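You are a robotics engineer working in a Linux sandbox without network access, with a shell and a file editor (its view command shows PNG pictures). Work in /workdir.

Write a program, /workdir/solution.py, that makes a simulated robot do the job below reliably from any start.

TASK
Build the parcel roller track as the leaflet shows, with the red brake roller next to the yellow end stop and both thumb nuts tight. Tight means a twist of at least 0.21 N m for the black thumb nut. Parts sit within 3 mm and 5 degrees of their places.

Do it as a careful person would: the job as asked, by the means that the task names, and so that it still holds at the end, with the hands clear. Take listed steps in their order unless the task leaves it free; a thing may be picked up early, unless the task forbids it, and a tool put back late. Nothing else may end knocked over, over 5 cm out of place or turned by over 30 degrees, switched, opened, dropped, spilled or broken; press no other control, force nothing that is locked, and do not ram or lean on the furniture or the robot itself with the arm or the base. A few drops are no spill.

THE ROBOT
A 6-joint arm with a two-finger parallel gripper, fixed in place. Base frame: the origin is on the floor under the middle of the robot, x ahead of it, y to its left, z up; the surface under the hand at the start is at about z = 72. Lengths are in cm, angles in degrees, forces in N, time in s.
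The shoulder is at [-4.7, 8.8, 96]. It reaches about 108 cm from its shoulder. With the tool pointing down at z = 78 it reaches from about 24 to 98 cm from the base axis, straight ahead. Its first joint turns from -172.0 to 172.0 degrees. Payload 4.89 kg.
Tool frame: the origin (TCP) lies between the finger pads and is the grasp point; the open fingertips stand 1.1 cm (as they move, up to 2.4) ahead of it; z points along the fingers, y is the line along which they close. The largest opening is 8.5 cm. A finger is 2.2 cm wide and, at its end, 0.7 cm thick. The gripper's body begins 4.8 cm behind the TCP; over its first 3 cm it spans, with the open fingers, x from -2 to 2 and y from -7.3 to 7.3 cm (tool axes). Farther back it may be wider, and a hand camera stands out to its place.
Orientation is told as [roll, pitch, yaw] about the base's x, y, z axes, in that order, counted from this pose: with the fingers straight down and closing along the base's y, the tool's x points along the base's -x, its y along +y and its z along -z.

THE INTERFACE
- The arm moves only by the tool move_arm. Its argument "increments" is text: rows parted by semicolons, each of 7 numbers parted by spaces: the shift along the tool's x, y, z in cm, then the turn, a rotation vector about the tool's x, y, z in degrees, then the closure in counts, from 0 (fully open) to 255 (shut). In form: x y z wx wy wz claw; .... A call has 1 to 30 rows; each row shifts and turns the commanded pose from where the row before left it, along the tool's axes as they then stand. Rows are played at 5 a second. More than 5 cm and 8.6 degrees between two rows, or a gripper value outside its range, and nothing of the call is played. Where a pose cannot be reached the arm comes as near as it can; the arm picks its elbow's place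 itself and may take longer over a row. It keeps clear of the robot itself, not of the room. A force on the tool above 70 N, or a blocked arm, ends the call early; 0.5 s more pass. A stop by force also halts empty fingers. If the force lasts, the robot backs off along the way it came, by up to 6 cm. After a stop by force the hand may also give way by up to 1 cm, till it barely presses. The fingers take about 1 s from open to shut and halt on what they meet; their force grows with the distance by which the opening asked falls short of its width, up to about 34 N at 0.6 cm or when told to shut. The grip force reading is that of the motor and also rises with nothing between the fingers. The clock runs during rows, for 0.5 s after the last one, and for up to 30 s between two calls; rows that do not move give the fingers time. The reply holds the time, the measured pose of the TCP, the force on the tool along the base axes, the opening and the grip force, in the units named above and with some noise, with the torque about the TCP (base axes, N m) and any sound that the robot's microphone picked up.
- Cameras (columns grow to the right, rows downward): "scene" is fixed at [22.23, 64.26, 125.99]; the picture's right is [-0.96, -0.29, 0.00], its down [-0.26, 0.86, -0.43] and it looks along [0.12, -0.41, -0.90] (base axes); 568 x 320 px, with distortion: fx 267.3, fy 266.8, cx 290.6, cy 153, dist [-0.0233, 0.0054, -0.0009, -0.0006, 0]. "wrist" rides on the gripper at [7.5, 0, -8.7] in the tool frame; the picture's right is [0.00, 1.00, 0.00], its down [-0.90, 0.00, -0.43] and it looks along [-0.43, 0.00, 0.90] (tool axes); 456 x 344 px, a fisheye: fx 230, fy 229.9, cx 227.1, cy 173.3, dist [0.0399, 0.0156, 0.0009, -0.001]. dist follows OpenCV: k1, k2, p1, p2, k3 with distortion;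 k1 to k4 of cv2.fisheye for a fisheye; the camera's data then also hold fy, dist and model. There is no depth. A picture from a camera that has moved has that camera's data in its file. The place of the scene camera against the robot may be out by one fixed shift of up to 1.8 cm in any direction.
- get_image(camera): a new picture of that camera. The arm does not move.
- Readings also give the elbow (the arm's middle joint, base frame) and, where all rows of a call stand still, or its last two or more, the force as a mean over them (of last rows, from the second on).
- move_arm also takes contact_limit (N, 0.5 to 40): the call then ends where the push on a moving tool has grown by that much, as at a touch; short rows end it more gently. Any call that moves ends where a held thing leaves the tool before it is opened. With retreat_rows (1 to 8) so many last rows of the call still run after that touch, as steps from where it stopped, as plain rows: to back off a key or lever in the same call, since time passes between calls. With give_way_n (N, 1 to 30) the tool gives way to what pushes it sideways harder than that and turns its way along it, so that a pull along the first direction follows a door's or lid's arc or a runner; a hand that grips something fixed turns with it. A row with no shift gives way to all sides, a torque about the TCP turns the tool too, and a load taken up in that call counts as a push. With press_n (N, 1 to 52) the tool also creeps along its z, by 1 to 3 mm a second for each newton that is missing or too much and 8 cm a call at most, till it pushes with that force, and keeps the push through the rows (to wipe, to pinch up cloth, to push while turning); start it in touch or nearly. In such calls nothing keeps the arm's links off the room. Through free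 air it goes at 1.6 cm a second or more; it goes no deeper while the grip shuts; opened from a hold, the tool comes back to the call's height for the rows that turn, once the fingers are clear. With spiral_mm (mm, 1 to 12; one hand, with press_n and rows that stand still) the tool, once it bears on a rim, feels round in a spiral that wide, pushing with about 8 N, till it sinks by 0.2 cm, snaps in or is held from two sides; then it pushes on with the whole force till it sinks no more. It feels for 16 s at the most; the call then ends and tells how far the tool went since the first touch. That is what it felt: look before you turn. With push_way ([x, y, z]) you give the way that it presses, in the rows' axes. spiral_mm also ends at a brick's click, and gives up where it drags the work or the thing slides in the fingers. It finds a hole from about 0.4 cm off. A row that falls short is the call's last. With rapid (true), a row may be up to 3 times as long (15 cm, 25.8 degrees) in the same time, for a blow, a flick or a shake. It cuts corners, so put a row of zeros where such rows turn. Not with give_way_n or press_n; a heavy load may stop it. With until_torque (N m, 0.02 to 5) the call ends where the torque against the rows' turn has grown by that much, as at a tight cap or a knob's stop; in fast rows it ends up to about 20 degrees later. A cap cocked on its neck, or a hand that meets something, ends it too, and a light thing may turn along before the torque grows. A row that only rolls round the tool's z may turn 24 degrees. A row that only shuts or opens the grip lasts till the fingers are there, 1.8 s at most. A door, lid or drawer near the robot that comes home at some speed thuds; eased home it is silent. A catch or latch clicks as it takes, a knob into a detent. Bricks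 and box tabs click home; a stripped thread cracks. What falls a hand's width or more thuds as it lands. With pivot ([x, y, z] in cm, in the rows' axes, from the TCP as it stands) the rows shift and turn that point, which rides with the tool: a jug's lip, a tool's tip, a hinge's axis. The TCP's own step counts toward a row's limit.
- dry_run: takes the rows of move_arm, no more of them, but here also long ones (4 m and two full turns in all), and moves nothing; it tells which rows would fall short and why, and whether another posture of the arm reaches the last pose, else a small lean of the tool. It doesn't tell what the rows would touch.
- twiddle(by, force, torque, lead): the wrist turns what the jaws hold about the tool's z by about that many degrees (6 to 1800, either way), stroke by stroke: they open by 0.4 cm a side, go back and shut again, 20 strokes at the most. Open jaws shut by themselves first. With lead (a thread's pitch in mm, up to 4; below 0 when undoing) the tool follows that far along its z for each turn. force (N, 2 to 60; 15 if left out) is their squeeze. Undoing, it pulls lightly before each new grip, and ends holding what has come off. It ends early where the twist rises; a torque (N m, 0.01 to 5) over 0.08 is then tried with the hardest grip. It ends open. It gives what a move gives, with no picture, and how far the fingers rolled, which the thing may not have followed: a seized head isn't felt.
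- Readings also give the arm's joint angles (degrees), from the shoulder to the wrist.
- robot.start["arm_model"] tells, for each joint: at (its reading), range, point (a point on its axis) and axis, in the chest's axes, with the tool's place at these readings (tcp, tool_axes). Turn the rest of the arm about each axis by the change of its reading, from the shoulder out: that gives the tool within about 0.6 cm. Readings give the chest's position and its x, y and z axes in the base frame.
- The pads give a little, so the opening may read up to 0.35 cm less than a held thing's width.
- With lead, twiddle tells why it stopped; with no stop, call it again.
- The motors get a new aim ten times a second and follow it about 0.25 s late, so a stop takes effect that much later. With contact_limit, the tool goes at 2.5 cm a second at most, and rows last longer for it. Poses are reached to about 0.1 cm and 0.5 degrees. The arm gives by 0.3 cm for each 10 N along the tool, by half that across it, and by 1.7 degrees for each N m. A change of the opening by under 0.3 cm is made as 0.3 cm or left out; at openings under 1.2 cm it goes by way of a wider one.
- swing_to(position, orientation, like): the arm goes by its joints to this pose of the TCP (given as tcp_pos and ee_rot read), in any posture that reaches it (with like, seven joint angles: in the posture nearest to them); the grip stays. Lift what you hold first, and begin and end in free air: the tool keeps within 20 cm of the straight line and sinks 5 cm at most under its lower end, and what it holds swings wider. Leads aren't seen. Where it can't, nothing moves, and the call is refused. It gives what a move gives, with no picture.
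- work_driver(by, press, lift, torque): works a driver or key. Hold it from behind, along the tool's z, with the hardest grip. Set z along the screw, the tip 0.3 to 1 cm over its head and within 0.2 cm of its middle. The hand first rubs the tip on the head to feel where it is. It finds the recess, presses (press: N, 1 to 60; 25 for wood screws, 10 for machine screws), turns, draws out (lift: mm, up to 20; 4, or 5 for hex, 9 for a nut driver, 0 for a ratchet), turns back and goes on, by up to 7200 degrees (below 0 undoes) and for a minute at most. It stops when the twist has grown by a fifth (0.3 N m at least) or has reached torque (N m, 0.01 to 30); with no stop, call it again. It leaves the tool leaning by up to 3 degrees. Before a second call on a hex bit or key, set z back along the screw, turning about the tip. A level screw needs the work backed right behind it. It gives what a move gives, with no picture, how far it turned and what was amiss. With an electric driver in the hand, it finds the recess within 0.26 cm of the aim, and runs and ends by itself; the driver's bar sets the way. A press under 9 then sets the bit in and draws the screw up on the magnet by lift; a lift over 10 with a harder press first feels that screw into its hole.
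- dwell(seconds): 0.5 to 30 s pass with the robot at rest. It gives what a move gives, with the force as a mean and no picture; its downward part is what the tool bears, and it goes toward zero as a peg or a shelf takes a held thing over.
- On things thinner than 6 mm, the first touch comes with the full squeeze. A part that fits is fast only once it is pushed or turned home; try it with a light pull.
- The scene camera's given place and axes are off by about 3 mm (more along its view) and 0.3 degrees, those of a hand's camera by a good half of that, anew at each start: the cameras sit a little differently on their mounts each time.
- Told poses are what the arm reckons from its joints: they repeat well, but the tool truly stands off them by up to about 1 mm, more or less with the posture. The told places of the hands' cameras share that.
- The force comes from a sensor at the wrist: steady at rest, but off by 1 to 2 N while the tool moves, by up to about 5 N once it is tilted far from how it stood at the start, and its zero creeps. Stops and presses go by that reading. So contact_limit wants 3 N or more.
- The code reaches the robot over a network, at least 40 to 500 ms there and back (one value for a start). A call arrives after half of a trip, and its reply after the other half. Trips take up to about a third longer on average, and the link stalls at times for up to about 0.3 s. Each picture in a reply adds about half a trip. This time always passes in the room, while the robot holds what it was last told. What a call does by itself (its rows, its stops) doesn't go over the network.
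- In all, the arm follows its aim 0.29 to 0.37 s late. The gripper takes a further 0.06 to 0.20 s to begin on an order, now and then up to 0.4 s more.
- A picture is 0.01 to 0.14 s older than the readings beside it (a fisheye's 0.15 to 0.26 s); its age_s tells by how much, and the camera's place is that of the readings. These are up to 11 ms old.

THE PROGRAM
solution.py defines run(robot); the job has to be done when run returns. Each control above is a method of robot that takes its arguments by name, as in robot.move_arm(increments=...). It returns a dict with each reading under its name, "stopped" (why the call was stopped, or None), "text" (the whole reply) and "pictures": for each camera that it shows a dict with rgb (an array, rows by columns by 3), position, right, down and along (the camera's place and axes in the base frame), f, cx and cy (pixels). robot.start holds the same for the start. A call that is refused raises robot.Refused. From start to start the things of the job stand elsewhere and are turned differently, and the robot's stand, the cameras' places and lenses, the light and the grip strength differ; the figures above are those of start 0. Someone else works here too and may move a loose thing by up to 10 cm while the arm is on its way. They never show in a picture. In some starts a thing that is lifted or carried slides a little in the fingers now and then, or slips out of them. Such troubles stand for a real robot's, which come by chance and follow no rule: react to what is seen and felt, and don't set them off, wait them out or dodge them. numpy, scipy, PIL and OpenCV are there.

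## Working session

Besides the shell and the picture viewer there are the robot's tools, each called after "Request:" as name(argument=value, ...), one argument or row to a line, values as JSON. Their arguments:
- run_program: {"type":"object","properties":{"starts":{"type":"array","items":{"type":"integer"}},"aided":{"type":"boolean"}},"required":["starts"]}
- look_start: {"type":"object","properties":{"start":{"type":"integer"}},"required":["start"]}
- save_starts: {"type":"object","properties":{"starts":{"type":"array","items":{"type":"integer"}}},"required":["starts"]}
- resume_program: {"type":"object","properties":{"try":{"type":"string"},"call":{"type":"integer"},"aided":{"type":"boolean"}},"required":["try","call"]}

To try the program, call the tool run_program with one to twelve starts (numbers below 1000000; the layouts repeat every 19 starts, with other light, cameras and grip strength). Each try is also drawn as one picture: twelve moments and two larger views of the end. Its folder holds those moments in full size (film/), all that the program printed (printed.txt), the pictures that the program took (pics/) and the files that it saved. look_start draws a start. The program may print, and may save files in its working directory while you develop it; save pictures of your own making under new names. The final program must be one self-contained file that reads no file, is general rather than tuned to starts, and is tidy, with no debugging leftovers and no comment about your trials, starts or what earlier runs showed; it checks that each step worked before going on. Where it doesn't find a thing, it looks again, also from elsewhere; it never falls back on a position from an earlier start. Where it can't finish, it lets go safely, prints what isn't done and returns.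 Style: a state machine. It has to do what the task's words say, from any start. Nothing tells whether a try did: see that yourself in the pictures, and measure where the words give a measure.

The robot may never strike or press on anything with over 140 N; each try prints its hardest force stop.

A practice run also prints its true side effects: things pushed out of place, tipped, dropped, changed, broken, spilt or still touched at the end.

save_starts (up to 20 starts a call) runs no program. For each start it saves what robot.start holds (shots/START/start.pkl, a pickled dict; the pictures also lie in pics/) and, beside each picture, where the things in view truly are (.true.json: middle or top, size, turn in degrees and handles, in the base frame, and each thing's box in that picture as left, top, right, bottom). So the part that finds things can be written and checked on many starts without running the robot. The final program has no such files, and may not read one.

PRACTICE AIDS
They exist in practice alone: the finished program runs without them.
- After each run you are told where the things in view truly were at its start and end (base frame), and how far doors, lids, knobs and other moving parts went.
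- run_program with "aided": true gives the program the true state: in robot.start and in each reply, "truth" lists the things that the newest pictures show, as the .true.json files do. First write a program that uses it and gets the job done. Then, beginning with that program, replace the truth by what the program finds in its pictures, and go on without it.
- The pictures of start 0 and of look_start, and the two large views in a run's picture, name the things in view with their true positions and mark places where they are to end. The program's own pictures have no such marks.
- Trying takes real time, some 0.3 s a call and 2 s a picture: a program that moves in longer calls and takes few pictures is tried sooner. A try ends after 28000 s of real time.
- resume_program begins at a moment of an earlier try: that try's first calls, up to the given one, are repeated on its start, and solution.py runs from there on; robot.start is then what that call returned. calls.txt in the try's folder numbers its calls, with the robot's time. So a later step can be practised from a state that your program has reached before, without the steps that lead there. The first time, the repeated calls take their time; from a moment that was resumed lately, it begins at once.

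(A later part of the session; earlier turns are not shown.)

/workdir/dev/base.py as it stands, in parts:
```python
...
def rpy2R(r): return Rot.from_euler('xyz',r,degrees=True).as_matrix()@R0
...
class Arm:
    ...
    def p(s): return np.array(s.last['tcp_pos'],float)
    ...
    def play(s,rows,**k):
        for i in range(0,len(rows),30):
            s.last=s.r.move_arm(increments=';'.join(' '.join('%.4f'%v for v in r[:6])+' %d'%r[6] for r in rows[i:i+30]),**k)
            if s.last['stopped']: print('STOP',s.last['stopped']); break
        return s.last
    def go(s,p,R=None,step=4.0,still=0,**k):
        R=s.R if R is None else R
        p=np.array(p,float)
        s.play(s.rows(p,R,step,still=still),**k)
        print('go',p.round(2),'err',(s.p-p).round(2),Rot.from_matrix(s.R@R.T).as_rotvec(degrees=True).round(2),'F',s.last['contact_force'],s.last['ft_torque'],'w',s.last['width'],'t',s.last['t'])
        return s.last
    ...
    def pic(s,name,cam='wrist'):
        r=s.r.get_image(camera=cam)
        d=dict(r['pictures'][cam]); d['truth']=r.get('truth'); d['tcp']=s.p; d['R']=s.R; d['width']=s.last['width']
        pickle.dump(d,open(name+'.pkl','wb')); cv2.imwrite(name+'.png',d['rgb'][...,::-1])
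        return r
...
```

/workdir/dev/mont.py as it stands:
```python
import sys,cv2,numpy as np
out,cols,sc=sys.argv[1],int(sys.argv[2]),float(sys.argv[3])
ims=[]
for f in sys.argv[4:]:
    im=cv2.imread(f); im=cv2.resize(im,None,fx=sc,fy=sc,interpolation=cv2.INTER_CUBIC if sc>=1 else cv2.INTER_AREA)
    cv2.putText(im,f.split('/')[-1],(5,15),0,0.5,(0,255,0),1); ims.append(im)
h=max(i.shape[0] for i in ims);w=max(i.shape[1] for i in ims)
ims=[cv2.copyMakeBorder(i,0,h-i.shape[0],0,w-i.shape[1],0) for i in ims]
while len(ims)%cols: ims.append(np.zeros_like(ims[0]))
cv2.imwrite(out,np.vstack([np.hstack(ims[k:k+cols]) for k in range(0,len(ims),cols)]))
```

View /workdir/tmp/m.png

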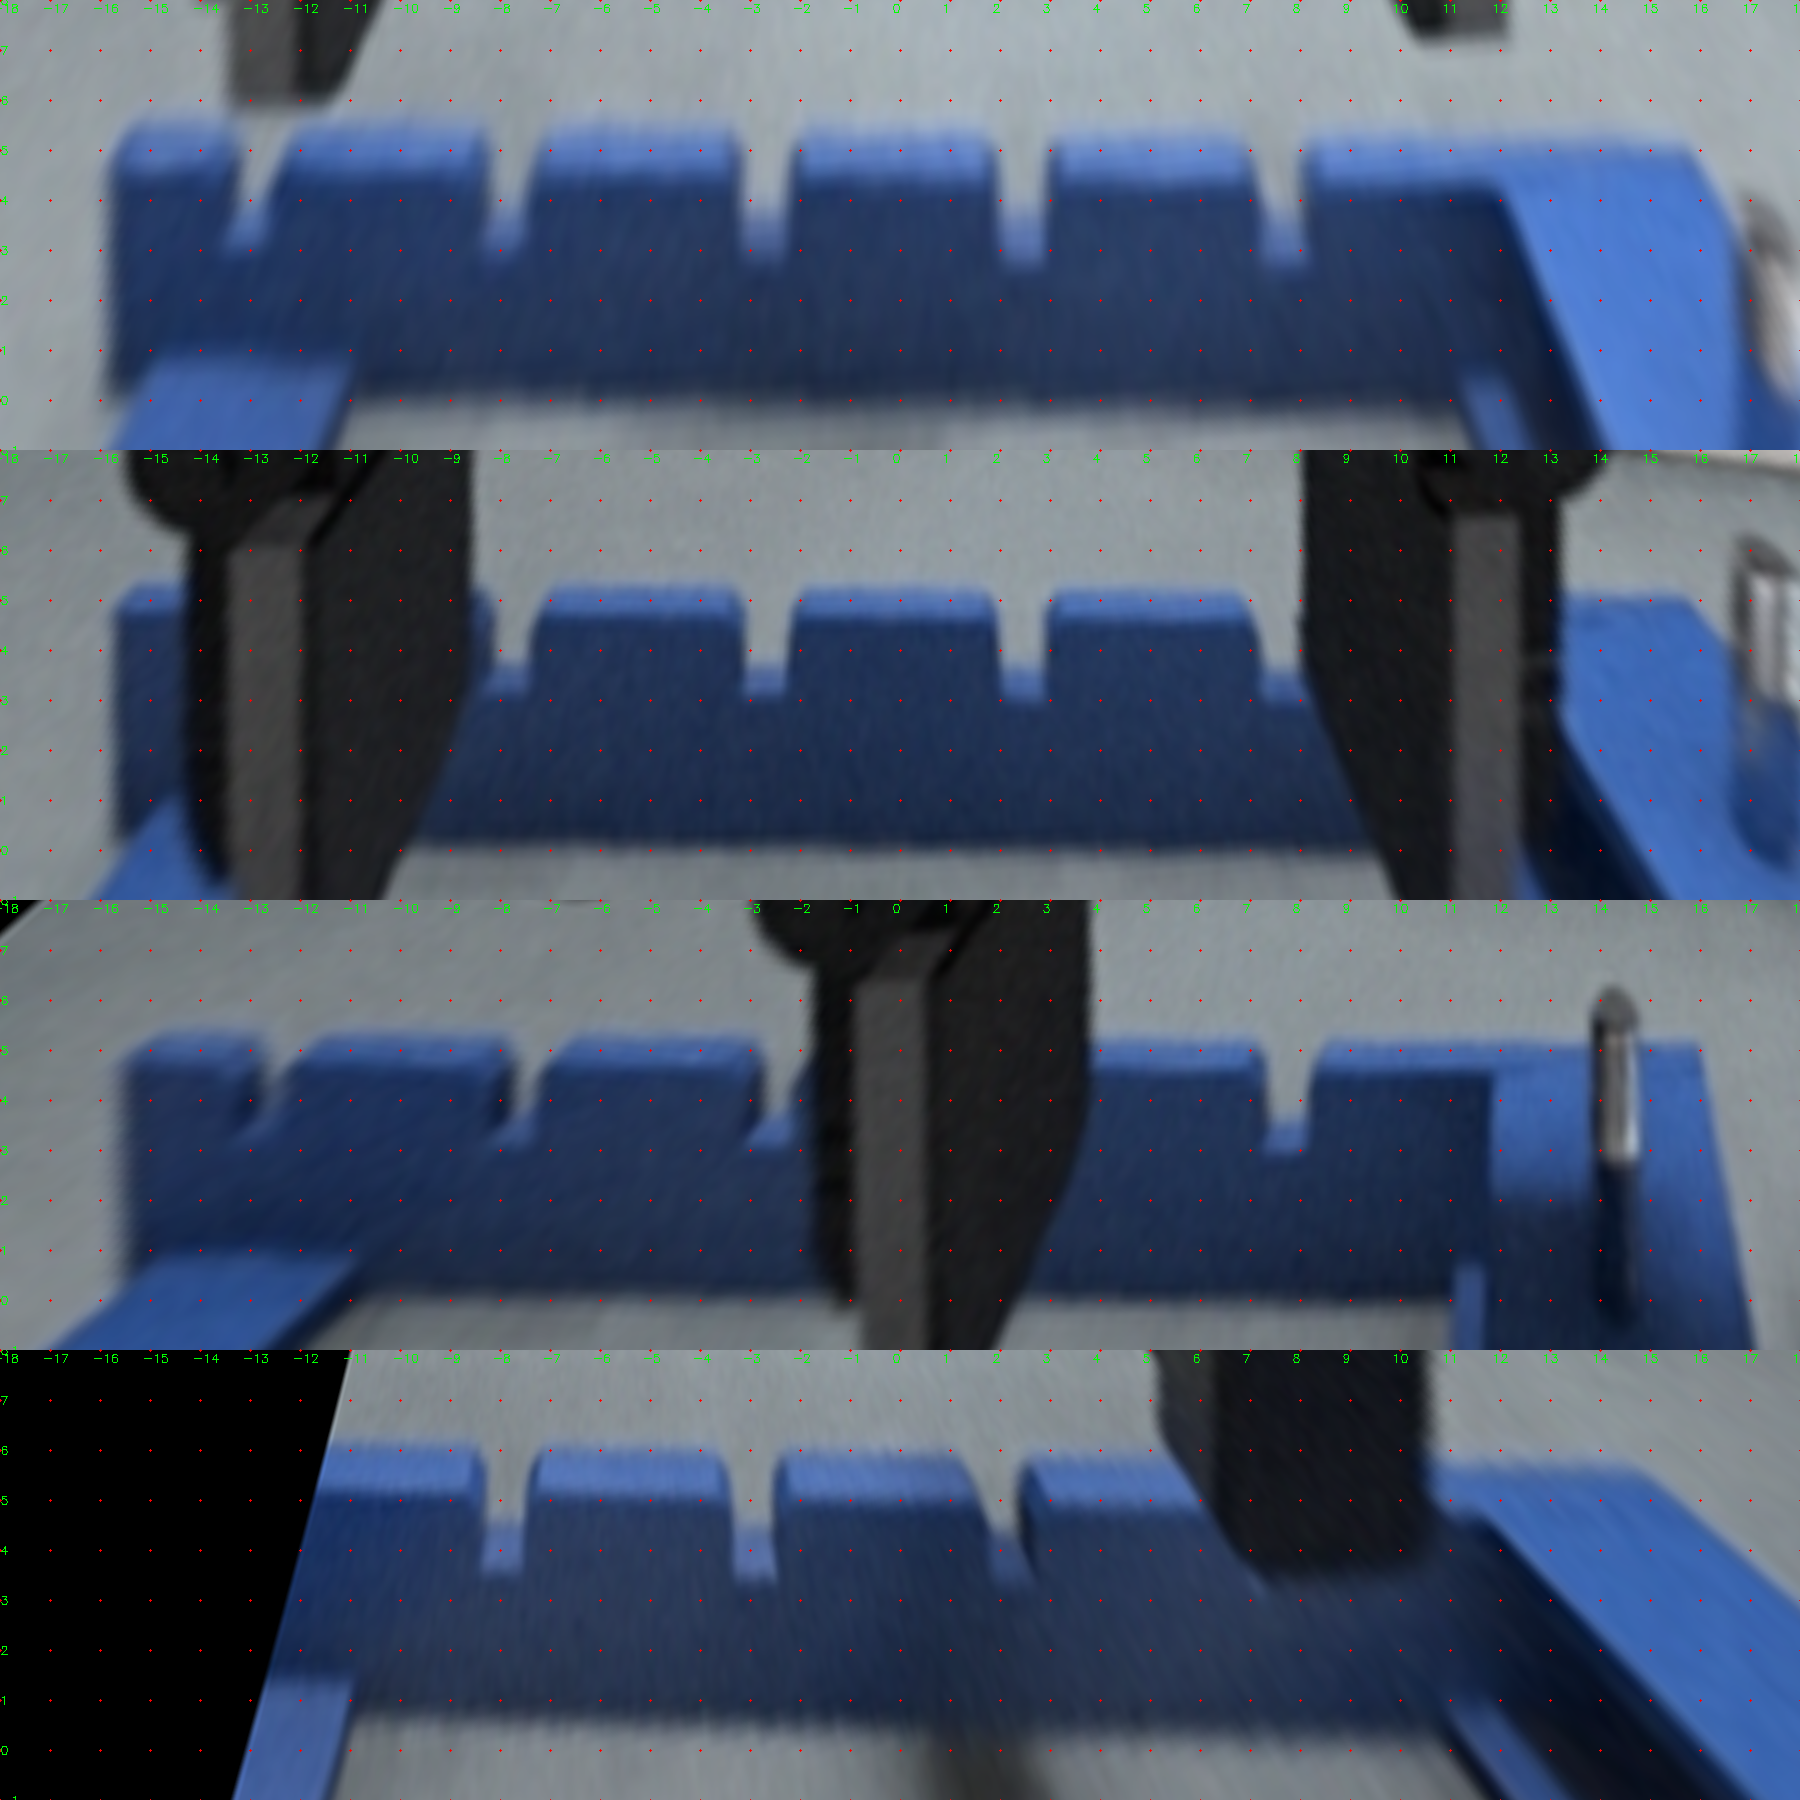

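```bash
cd /workdir; cat > dev/e2.py <<'EOF'
def run(robot):
    a=Arm(robot)
    def show(tag): print(tag,a.last['t'],a.last['tcp_pos'],a.last['ee_rot'],a.last['contact_force'],a.last['joint angles'])
    a.go([44,52,90],rpy2R([0,0,90])); show('go')
    for i in range(3):
        a.play([[0]*7]); show('zero')
    a.last=robot.dwell(seconds=1); show('dwell')
    for i in range(4):
        a.play([[0.05,0,0,0,0,0,0]]); show('x+.05')
    for i in range(4):
        a.play([[0,0,0,0,0,0.2,0]]); show('rz+.2')
    for i in range(3):
        a.play([[3,0,0,0,0,0,0]]); show('x+3')
        a.play([[-3,0,0,0,0,0,0]]); show('x-3')
    for i in range(3):
        a.go([44,52,90],rpy2R([0,0,90]),still=2)
    n=0
    def v(p,r):
        nonlocal n
        R=rpy2R(r)
        if a.p[2]<88: a.go([a.p[0],a.p[1],90])
        a.go([p[0],p[1],max(p[2],90)],R)
        a.go(p,R,still=3); a.pic('b%d'%n); n+=1
    v([44,52,90],[0,0,90]); v([36,54,84],[0,0,90]); v([50,54,85],[0,0,90]); v([58,54,86],[0,0,90])
    v([40,58,82],[0,-20,90]); v([48,58,83],[0,-20,90]);v([57,52,85],[0,-25,90]);v([57,44,82],[0,-35,90]);v([40,42,82],[0,-35,90])
    v([44,52,90],[0,0,45]); v([44,52.8,88],[0,0,0]);v([56,52.4,86],[0,0,0]); v([62,52.4,86],[0,0,0]);v([52,52.4,82],[0,-25,0]); v([34,53,84],[0,0,0])
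    v([44,52,90],[0,0,-45]);v([44,52,90],[0,0,-90]);v([56,52,86],[0,0,-90]);v([34,52,84],[0,0,-90])
    v([44,52,90],[0,0,0]);v([44,52,90],[0,0,135]);v([44,52.8,88],[0,0,180]);v([56,52.4,86],[0,0,180]);v([62,52.4,84],[0,-25,180])
    v([70,50,82],[0,0,180]);v([70,50,82],[0,0,90]);v([67,50,80],[0,0,90]);v([73.6,46.3,78],[0,0,90]);v([73.6,44,77],[0,-30,90]);v([70,50,82],[0,0,0])
    v([9,50,88],[0,0,90]);v([14,50,82],[0,0,90]);v([9,42,82],[0,-35,90]);v([12,50,86],[0,0,0]);v([12,57,80],[0,0,0]);v([12,42.5,80],[0,0,0]);v([6,50,86],[0,0,180])
EOF
cat dev/base.py dev/e2.py > solution.py
```

```text
(no output)
```

Request:
run_program(
  starts=[0],
  aided=true,
)

```text
start 0: the program ran to its end; ended at 216 s after 162 calls; force stops 0; side effects: none; picture: runs/004_start0/film.png
truly, at the start (base frame, cm): roller track frame middle [43.8, 52.8, 76.8], turned -2.0 degrees; steel track roller middle [-2.5, 49.7, 74.8], turned 0.0 degrees; steel track roller middle [8.7, 49.8, 74.8], turned 0.0 degrees; steel track roller middle [14.3, 49.8, 74.8], turned 0.0 degrees; steel track roller middle [19.9, 49.8, 74.8], turned 0.0 degrees; red brake roller middle [3.1, 49.7, 74.8], turned 0.0 degrees; yellow end stop middle [66.7, 50.4, 73.8], turned -1.0 degrees; black thumb nut middle [73.6, 46.3, 73.2], turned -91.0 degrees; black thumb nut middle [73.8, 54.3, 73.2], turned -91.0 degrees; roller cradle middle [8.7, 49.8, 73.8], turned 0.0 degrees
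truly, at the end (base frame, cm): roller track frame middle [43.8, 52.8, 76.8], turned -2.0 degrees; steel track roller middle [-2.5, 49.7, 74.8], turned 0.0 degrees; steel track roller middle [8.7, 49.8, 74.8], turned 0.0 degrees; steel track roller middle [14.3, 49.8, 74.8], turned 0.0 degrees; steel track roller middle [19.9, 49.8, 74.8], turned 0.0 degrees; red brake roller middle [3.1, 49.7, 74.8], turned 0.0 degrees; yellow end stop middle [66.7, 50.4, 73.8], turned -1.0 degrees; black thumb nut middle [73.6, 46.3, 73.2], turned -91.0 degrees; black thumb nut middle [73.8, 54.3, 73.2], turned -91.0 degrees; roller cradle middle [8.7, 49.8, 73.8], turned 0.0 degrees
0.09] w 8.53 t 169.7
go [70. 50. 90.] err [-0.01  0.01  0.  ] [0.1 0.2 0.3] F [-0.3, 0.3, 0.2] [-0.02, -0.04, 0.0] w 8.53 t 173.3
go [70. 50. 82.] err [ 0.06  0.03 -0.03] [ 0.3 -0.2 -0.1] F [-0.2, 0.0, 0.6] [-0.01, -0.03, 0.0] w 8.53 t 175.3
go [70.06 50.03 90.  ] err [-0.01 -0.01 -0.01] [0. 0. 0.] F [0.1, -0.2, 0.1] [0.04, 0.03, -0.01] w 8.53 t 177.0
go [ 9. 50. 90.] err [ 0.01 -0.05  0.07] [-0.3  0.   0. ] F [0.4, 0.0, 0.6] [0.01, 0.07, 0.0] w 8.53 t 181.2
go [ 9. 50. 88.] err [-0.02  0.06  0.02] [ 0.2  0.3 -0.1] F [0.5, -0.4, 0.5] [0.06, 0.07, 0.01] w 8.53 t 182.8
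go [14. 50. 90.] err [0.08 0.03 0.01] [-0.2 -0.3  0. ] F [-0.4, -0.1, 0.1] [0.0, -0.05, -0.01] w 8.53 t 184.3
go [14. 50. 82.] err [-0.08 -0.02 -0.01] [-0.  -0.1 -0.1] F [0.1, -0.3, 0.8] [0.04, 0.01, 0.0] w 8.53 t 186.3
go [13.92 49.98 90.  ] err [ 0.03 -0.09 -0.03] [ 0.1 -0.1 -0. ] F [0.1, 0.2, 0.1] [-0.03, 0.02, -0.03] w 8.53 t 188.1
go [ 9. 42. 90.] err [ 0.   -0.01  0.11] [-0.2   0.08  0.16] F [-1.1, 0.3, 0.1] [0.0, -0.13, -0.11] w 8.53 t 189.9
go [ 9. 42. 82.] err [-0.06  0.01 -0.06] [0.2  0.33 0.23] F [-0.9, 0.6, 0.4] [-0.08, -0.1, -0.09] w 8.53 t 191.9
go [ 8.94 42.01 90.  ] err [0.01 0.04 0.01] [0. 0. 0.] F [-1.0, 0.4, 0.2] [-0.02, -0.11, -0.12] w 8.53 t 193.6
go [12. 50. 90.] err [0.03 0.02 0.03] [-0.1 -0.1 -0.3] F [0.0, -0.3, 0.2] [0.05, 0.0, 0.0] w 8.53 t 197.2
go [12. 50. 86.] err [ 0.04  0.   -0.05] [0.2 0.2 0.2] F [0.0, 0.1, 0.6] [0.0, 0.0, -0.01] w 8.53 t 199.0
go [12.04 50.   90.  ] err [-0.07 -0.01  0.  ] [ 0.  -0.   0.1] F [-0.1, 0.1, -0.1] [-0.02, -0.01, -0.02] w 8.53 t 200.5
go [12. 57. 90.] err [-0.02  0.02 -0.06] [-0.5  0.  -0.3] F [-0.2, -0.1, 0.4] [0.02, -0.03, -0.01] w 8.53 t 201.7
go [12. 57. 80.] err [0.12 0.07 0.04] [ 0.5 -0.2  0.1] F [0.1, 0.1, 0.4] [-0.02, 0.02, 0.0] w 8.53 t 203.7
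go [12.12 57.07 90.  ] err [-0.01  0.    0.  ] [0. 0. 0.] F [-0.2, -0.3, 0.3] [0.04, -0.03, -0.02] w 8.53 t 205.5
go [12.  42.5 90. ] err [-0.06  0.01  0.  ] [ 0.3 -0.2  0.2] F [-0.2, 0.3, 0.0] [-0.05, -0.01, -0.01] w 8.53 t 207.1
go [12.  42.5 80. ] err [-0.02 -0.04  0.02] [-0.2  0.2 -0.4] F [-0.1, -0.4, 0.6] [0.06, -0.01, 0.0] w 8.53 t 209.1
go [11.98 42.46 90.  ] err [ 0.   -0.01  0.03] [ 0.1 -0.  -0. ] F [-0.1, -0.2, 0.6] [0.03, 0.0, -0.02] w 8.53 t 210.8
go [ 6. 50. 90.] err [ 2.59 -3.12  0.07] [-0.09  0.47 74.8 ] F [-0.2, 0.0, 0.3] [0.01, -0.03, -0.01] w 8.53 t 214.8
go [ 6. 50. 86.] err [ 2.71 -3.11  3.94] [-0.09  0.47 74.9 ] F [0.4, 0.3, 0.6] [-0.04, 0.05, -0.02] w 8.53 t 215.8
```

```bash
cd /workdir/runs/004_start0; head -32 printed.txt; grep -n "err" printed.txt | awk -F'err' '{print $1 $2}' | python3 -c "
import sys,re,numpy as np
for l in sys.stdin:
    m=re.findall(r'\[([^\]]*)\]',l)
    e=np.array(m[1].split(),float); r=np.array(m[2].split(),float)
    if np.abs(e).max()>0.3 or np.abs(r).max()>1: print(l,end='')
"; python3 ../../dev/mont.py ../../tmp/m.png 4 1 $(for i in $(seq 0 19); do echo b$i.png; done); python3 ../../dev/mont.py ../../tmp/m1.png 4 1 $(for i in $(seq 20 36); do echo b$i.png; done)
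```

```text
go [44. 52. 90.] err [0.05 0.   0.01] [-0.3 -0.1  0.3] F [-0.2, -0.4, 0.4] [0.03, -0.03, 0.0] w 8.53 t 3.3
go 3.3 [44.05, 52.0, 90.01] [-0.1, 0.3, 90.3] [-0.2, -0.4, 0.4] [41.9, 26.8, 0.0, 93.3, 120.1, 90.2, -48.4]
zero 4.3 [44.04, 52.01, 90.04] [-0.3, 0.2, 90.3] [-0.2, -0.1, 0.5] [41.9, 26.8, 0.0, 93.5, 120.3, 90.3, -48.3]
zero 5.3 [44.04, 52.0, 90.03] [-0.2, 0.2, 90.3] [-0.3, -0.4, 0.3] [41.9, 26.8, 0.0, 93.5, 120.3, 90.3, -48.3]
zero 6.3 [44.04, 52.0, 90.03] [-0.2, 0.2, 90.3] [-0.4, -0.2, 0.4] [41.9, 26.8, 0.0, 93.5, 120.3, 90.3, -48.3]
dwell 8.0 [44.04, 52.0, 90.03] [-0.2, 0.2, 90.3] [-0.1, -0.1, 0.7] [41.9, 26.8, 0.0, 93.5, 120.3, 90.3, -48.3]
x+.05 9.0 [44.04, 52.0, 90.03] [-0.2, 0.2, 90.3] [-0.6, -0.3, 0.5] [41.9, 26.8, 0.0, 93.5, 120.3, 90.3, -48.3]
x+.05 10.0 [43.96, 51.88, 90.03] [-0.3, 0.2, 90.3] [-0.2, -0.1, 0.2] [41.9, 26.6, 0.0, 93.7, 120.4, 90.3, -48.4]
x+.05 11.0 [43.96, 51.88, 90.01] [-0.2, 0.2, 90.3] [0.1, 0.1, 0.1] [41.9, 26.6, 0.0, 93.7, 120.4, 90.3, -48.4]
x+.05 12.0 [43.98, 51.78, 90.02] [-0.3, 0.2, 90.3] [-0.3, 0.0, 0.3] [41.8, 26.5, 0.0, 93.8, 120.4, 90.3, -48.5]
rz+.2 13.0 [43.98, 51.78, 90.02] [-0.3, 0.2, 89.8] [-0.4, 0.2, 0.0] [41.8, 26.5, 0.0, 93.8, 120.4, 90.3, -48.0]
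rz+.2 14.1 [43.98, 51.78, 90.02] [-0.3, 0.2, 89.8] [-0.3, -0.1, 0.1] [41.8, 26.5, 0.0, 93.8, 120.4, 90.3, -48.0]
rz+.2 15.1 [43.98, 51.78, 90.02] [-0.3, 0.2, 89.8] [-0.5, -0.2, 0.2] [41.8, 26.5, 0.0, 93.8, 120.4, 90.3, -48.0]
rz+.2 16.1 [43.98, 51.78, 90.02] [-0.3, 0.2, 89.3] [0.1, -0.1, 0.1] [41.8, 26.5, 0.0, 93.8, 120.4, 90.3, -47.5]
x+3 17.1 [43.95, 48.83, 89.99] [-0.2, 0.1, 89.3] [0.4, -0.6, 0.4] [39.7, 23.7, 0.0, 98.3, 122.1, 90.2, -49.6]
x-3 18.1 [44.0, 51.82, 89.95] [-0.2, 0.3, 89.3] [-0.3, -0.4, 0.3] [41.9, 26.7, 0.0, 93.7, 120.3, 90.4, -47.4]
x+3 19.0 [43.93, 48.79, 89.95] [-0.2, 0.1, 89.3] [0.2, -0.1, 0.3] [39.7, 23.7, 0.0, 98.4, 122.2, 90.2, -49.6]
x-3 20.0 [43.98, 51.85, 90.04] [-0.2, 0.3, 89.3] [0.0, -0.1, -0.4] [41.9, 26.6, 0.0, 93.6, 120.2, 90.4, -47.4]
x+3 21.0 [43.97, 48.79, 90.0] [-0.2, 0.1, 89.3] [0.0, 0.0, 0.0] [39.7, 23.7, 0.0, 98.3, 122.1, 90.2, -49.6]
x-3 22.0 [43.97, 51.82, 89.93] [-0.2, 0.3, 89.3] [0.5, -0.3, -0.1] [41.9, 26.7, 0.0, 93.7, 120.3, 90.4, -47.4]
go [44. 52. 90.] err [ 0.02 -0.06  0.08] [ 0.2  0.4 -0.2] F [-0.2, -0.4, -0.1] [0.06, -0.02, -0.01] w 8.53 t 23.4
go [44. 52. 90.] err [-0.03  0.06  0.01] [ 0.3 -0.1  0.3] F [-0.6, -0.1, 0.3] [0.01, -0.09, -0.01] w 8.53 t 24.8
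go [44. 52. 90.] err [ 0.   -0.04  0.02] [-0.2 -0.3 -0.2] F [-0.2, -0.3, 0.4] [0.02, -0.02, -0.01] w 8.53 t 26.2
go [44. 52. 90.] err [-0.04  0.05 -0.01] [-0.3  0.2  0.3] F [-0.1, -0.4, 0.3] [0.06, 0.0, -0.02] w 8.53 t 27.2
go [44. 52. 90.] err [ 0.08 -0.03  0.01] [ 0.3 -0.1 -0.2] F [-0.4, -0.1, 0.3] [0.03, -0.05, -0.02] w 8.53 t 28.9
go [36. 54. 90.] err [-0.07  0.01 -0.06] [ 0.1 -0.  -0.2] F [0.0, 0.2, 0.0] [-0.01, 0.04, 0.0] w 8.53 t 30.6
go [36. 54. 84.] err [ 0.06 -0.03  0.04] [0.1 0.2 0.3] F [-0.3, 0.0, 0.2] [-0.01, -0.03, 0.01] w 8.53 t 32.4
go [36.06 53.97 90.  ] err [-0.01 -0.03  0.03] [ 0.  -0.1 -0. ] F [0.0, 0.2, 0.2] [-0.02, 0.02, -0.02] w 8.53 t 33.8
go [50. 54. 90.] err [0.   0.02 0.02] [-0.2  0.  -0.1] F [0.2, -0.3, 0.2] [0.03, 0.03, -0.02] w 8.53 t 35.6
go [50. 54. 85.] err [ 0.01  0.04 -0.03] [-0.2 -0.1 -0.1] F [0.2, -0.2, 0.1] [0.03, 0.05, 0.02] w 8.53 t 37.4
go [50.01 54.04 90.  ] err [0.04 0.02 0.05] [0. 0. 0.] F [0.1, 0.2, 0.0] [-0.05, 0.03, -0.02] w 8.53 t 38.9
go [58. 54. 90.] err [-0.04 -0.02 -0.08] [0.2 0.2 0. ] F [-0.6, 0.0, 0.2] [-0.02, -0.09, -0.01] w 8.53 t 40.1
125:go [ 6. 50. 90.]  [ 2.59 -3.12  0.07] [-0.09  0.47 74.8 ] F [-0.2, 0.0, 0.3] [0.01, -0.03, -0.01] w 8.53 t 214.8
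126:go [ 6. 50. 86.]  [ 2.71 -3.11  3.94] [-0.09  0.47 74.9 ] F [0.4, 0.3, 0.6] [-0.04, 0.05, -0.02] w 8.53 t 215.8
```

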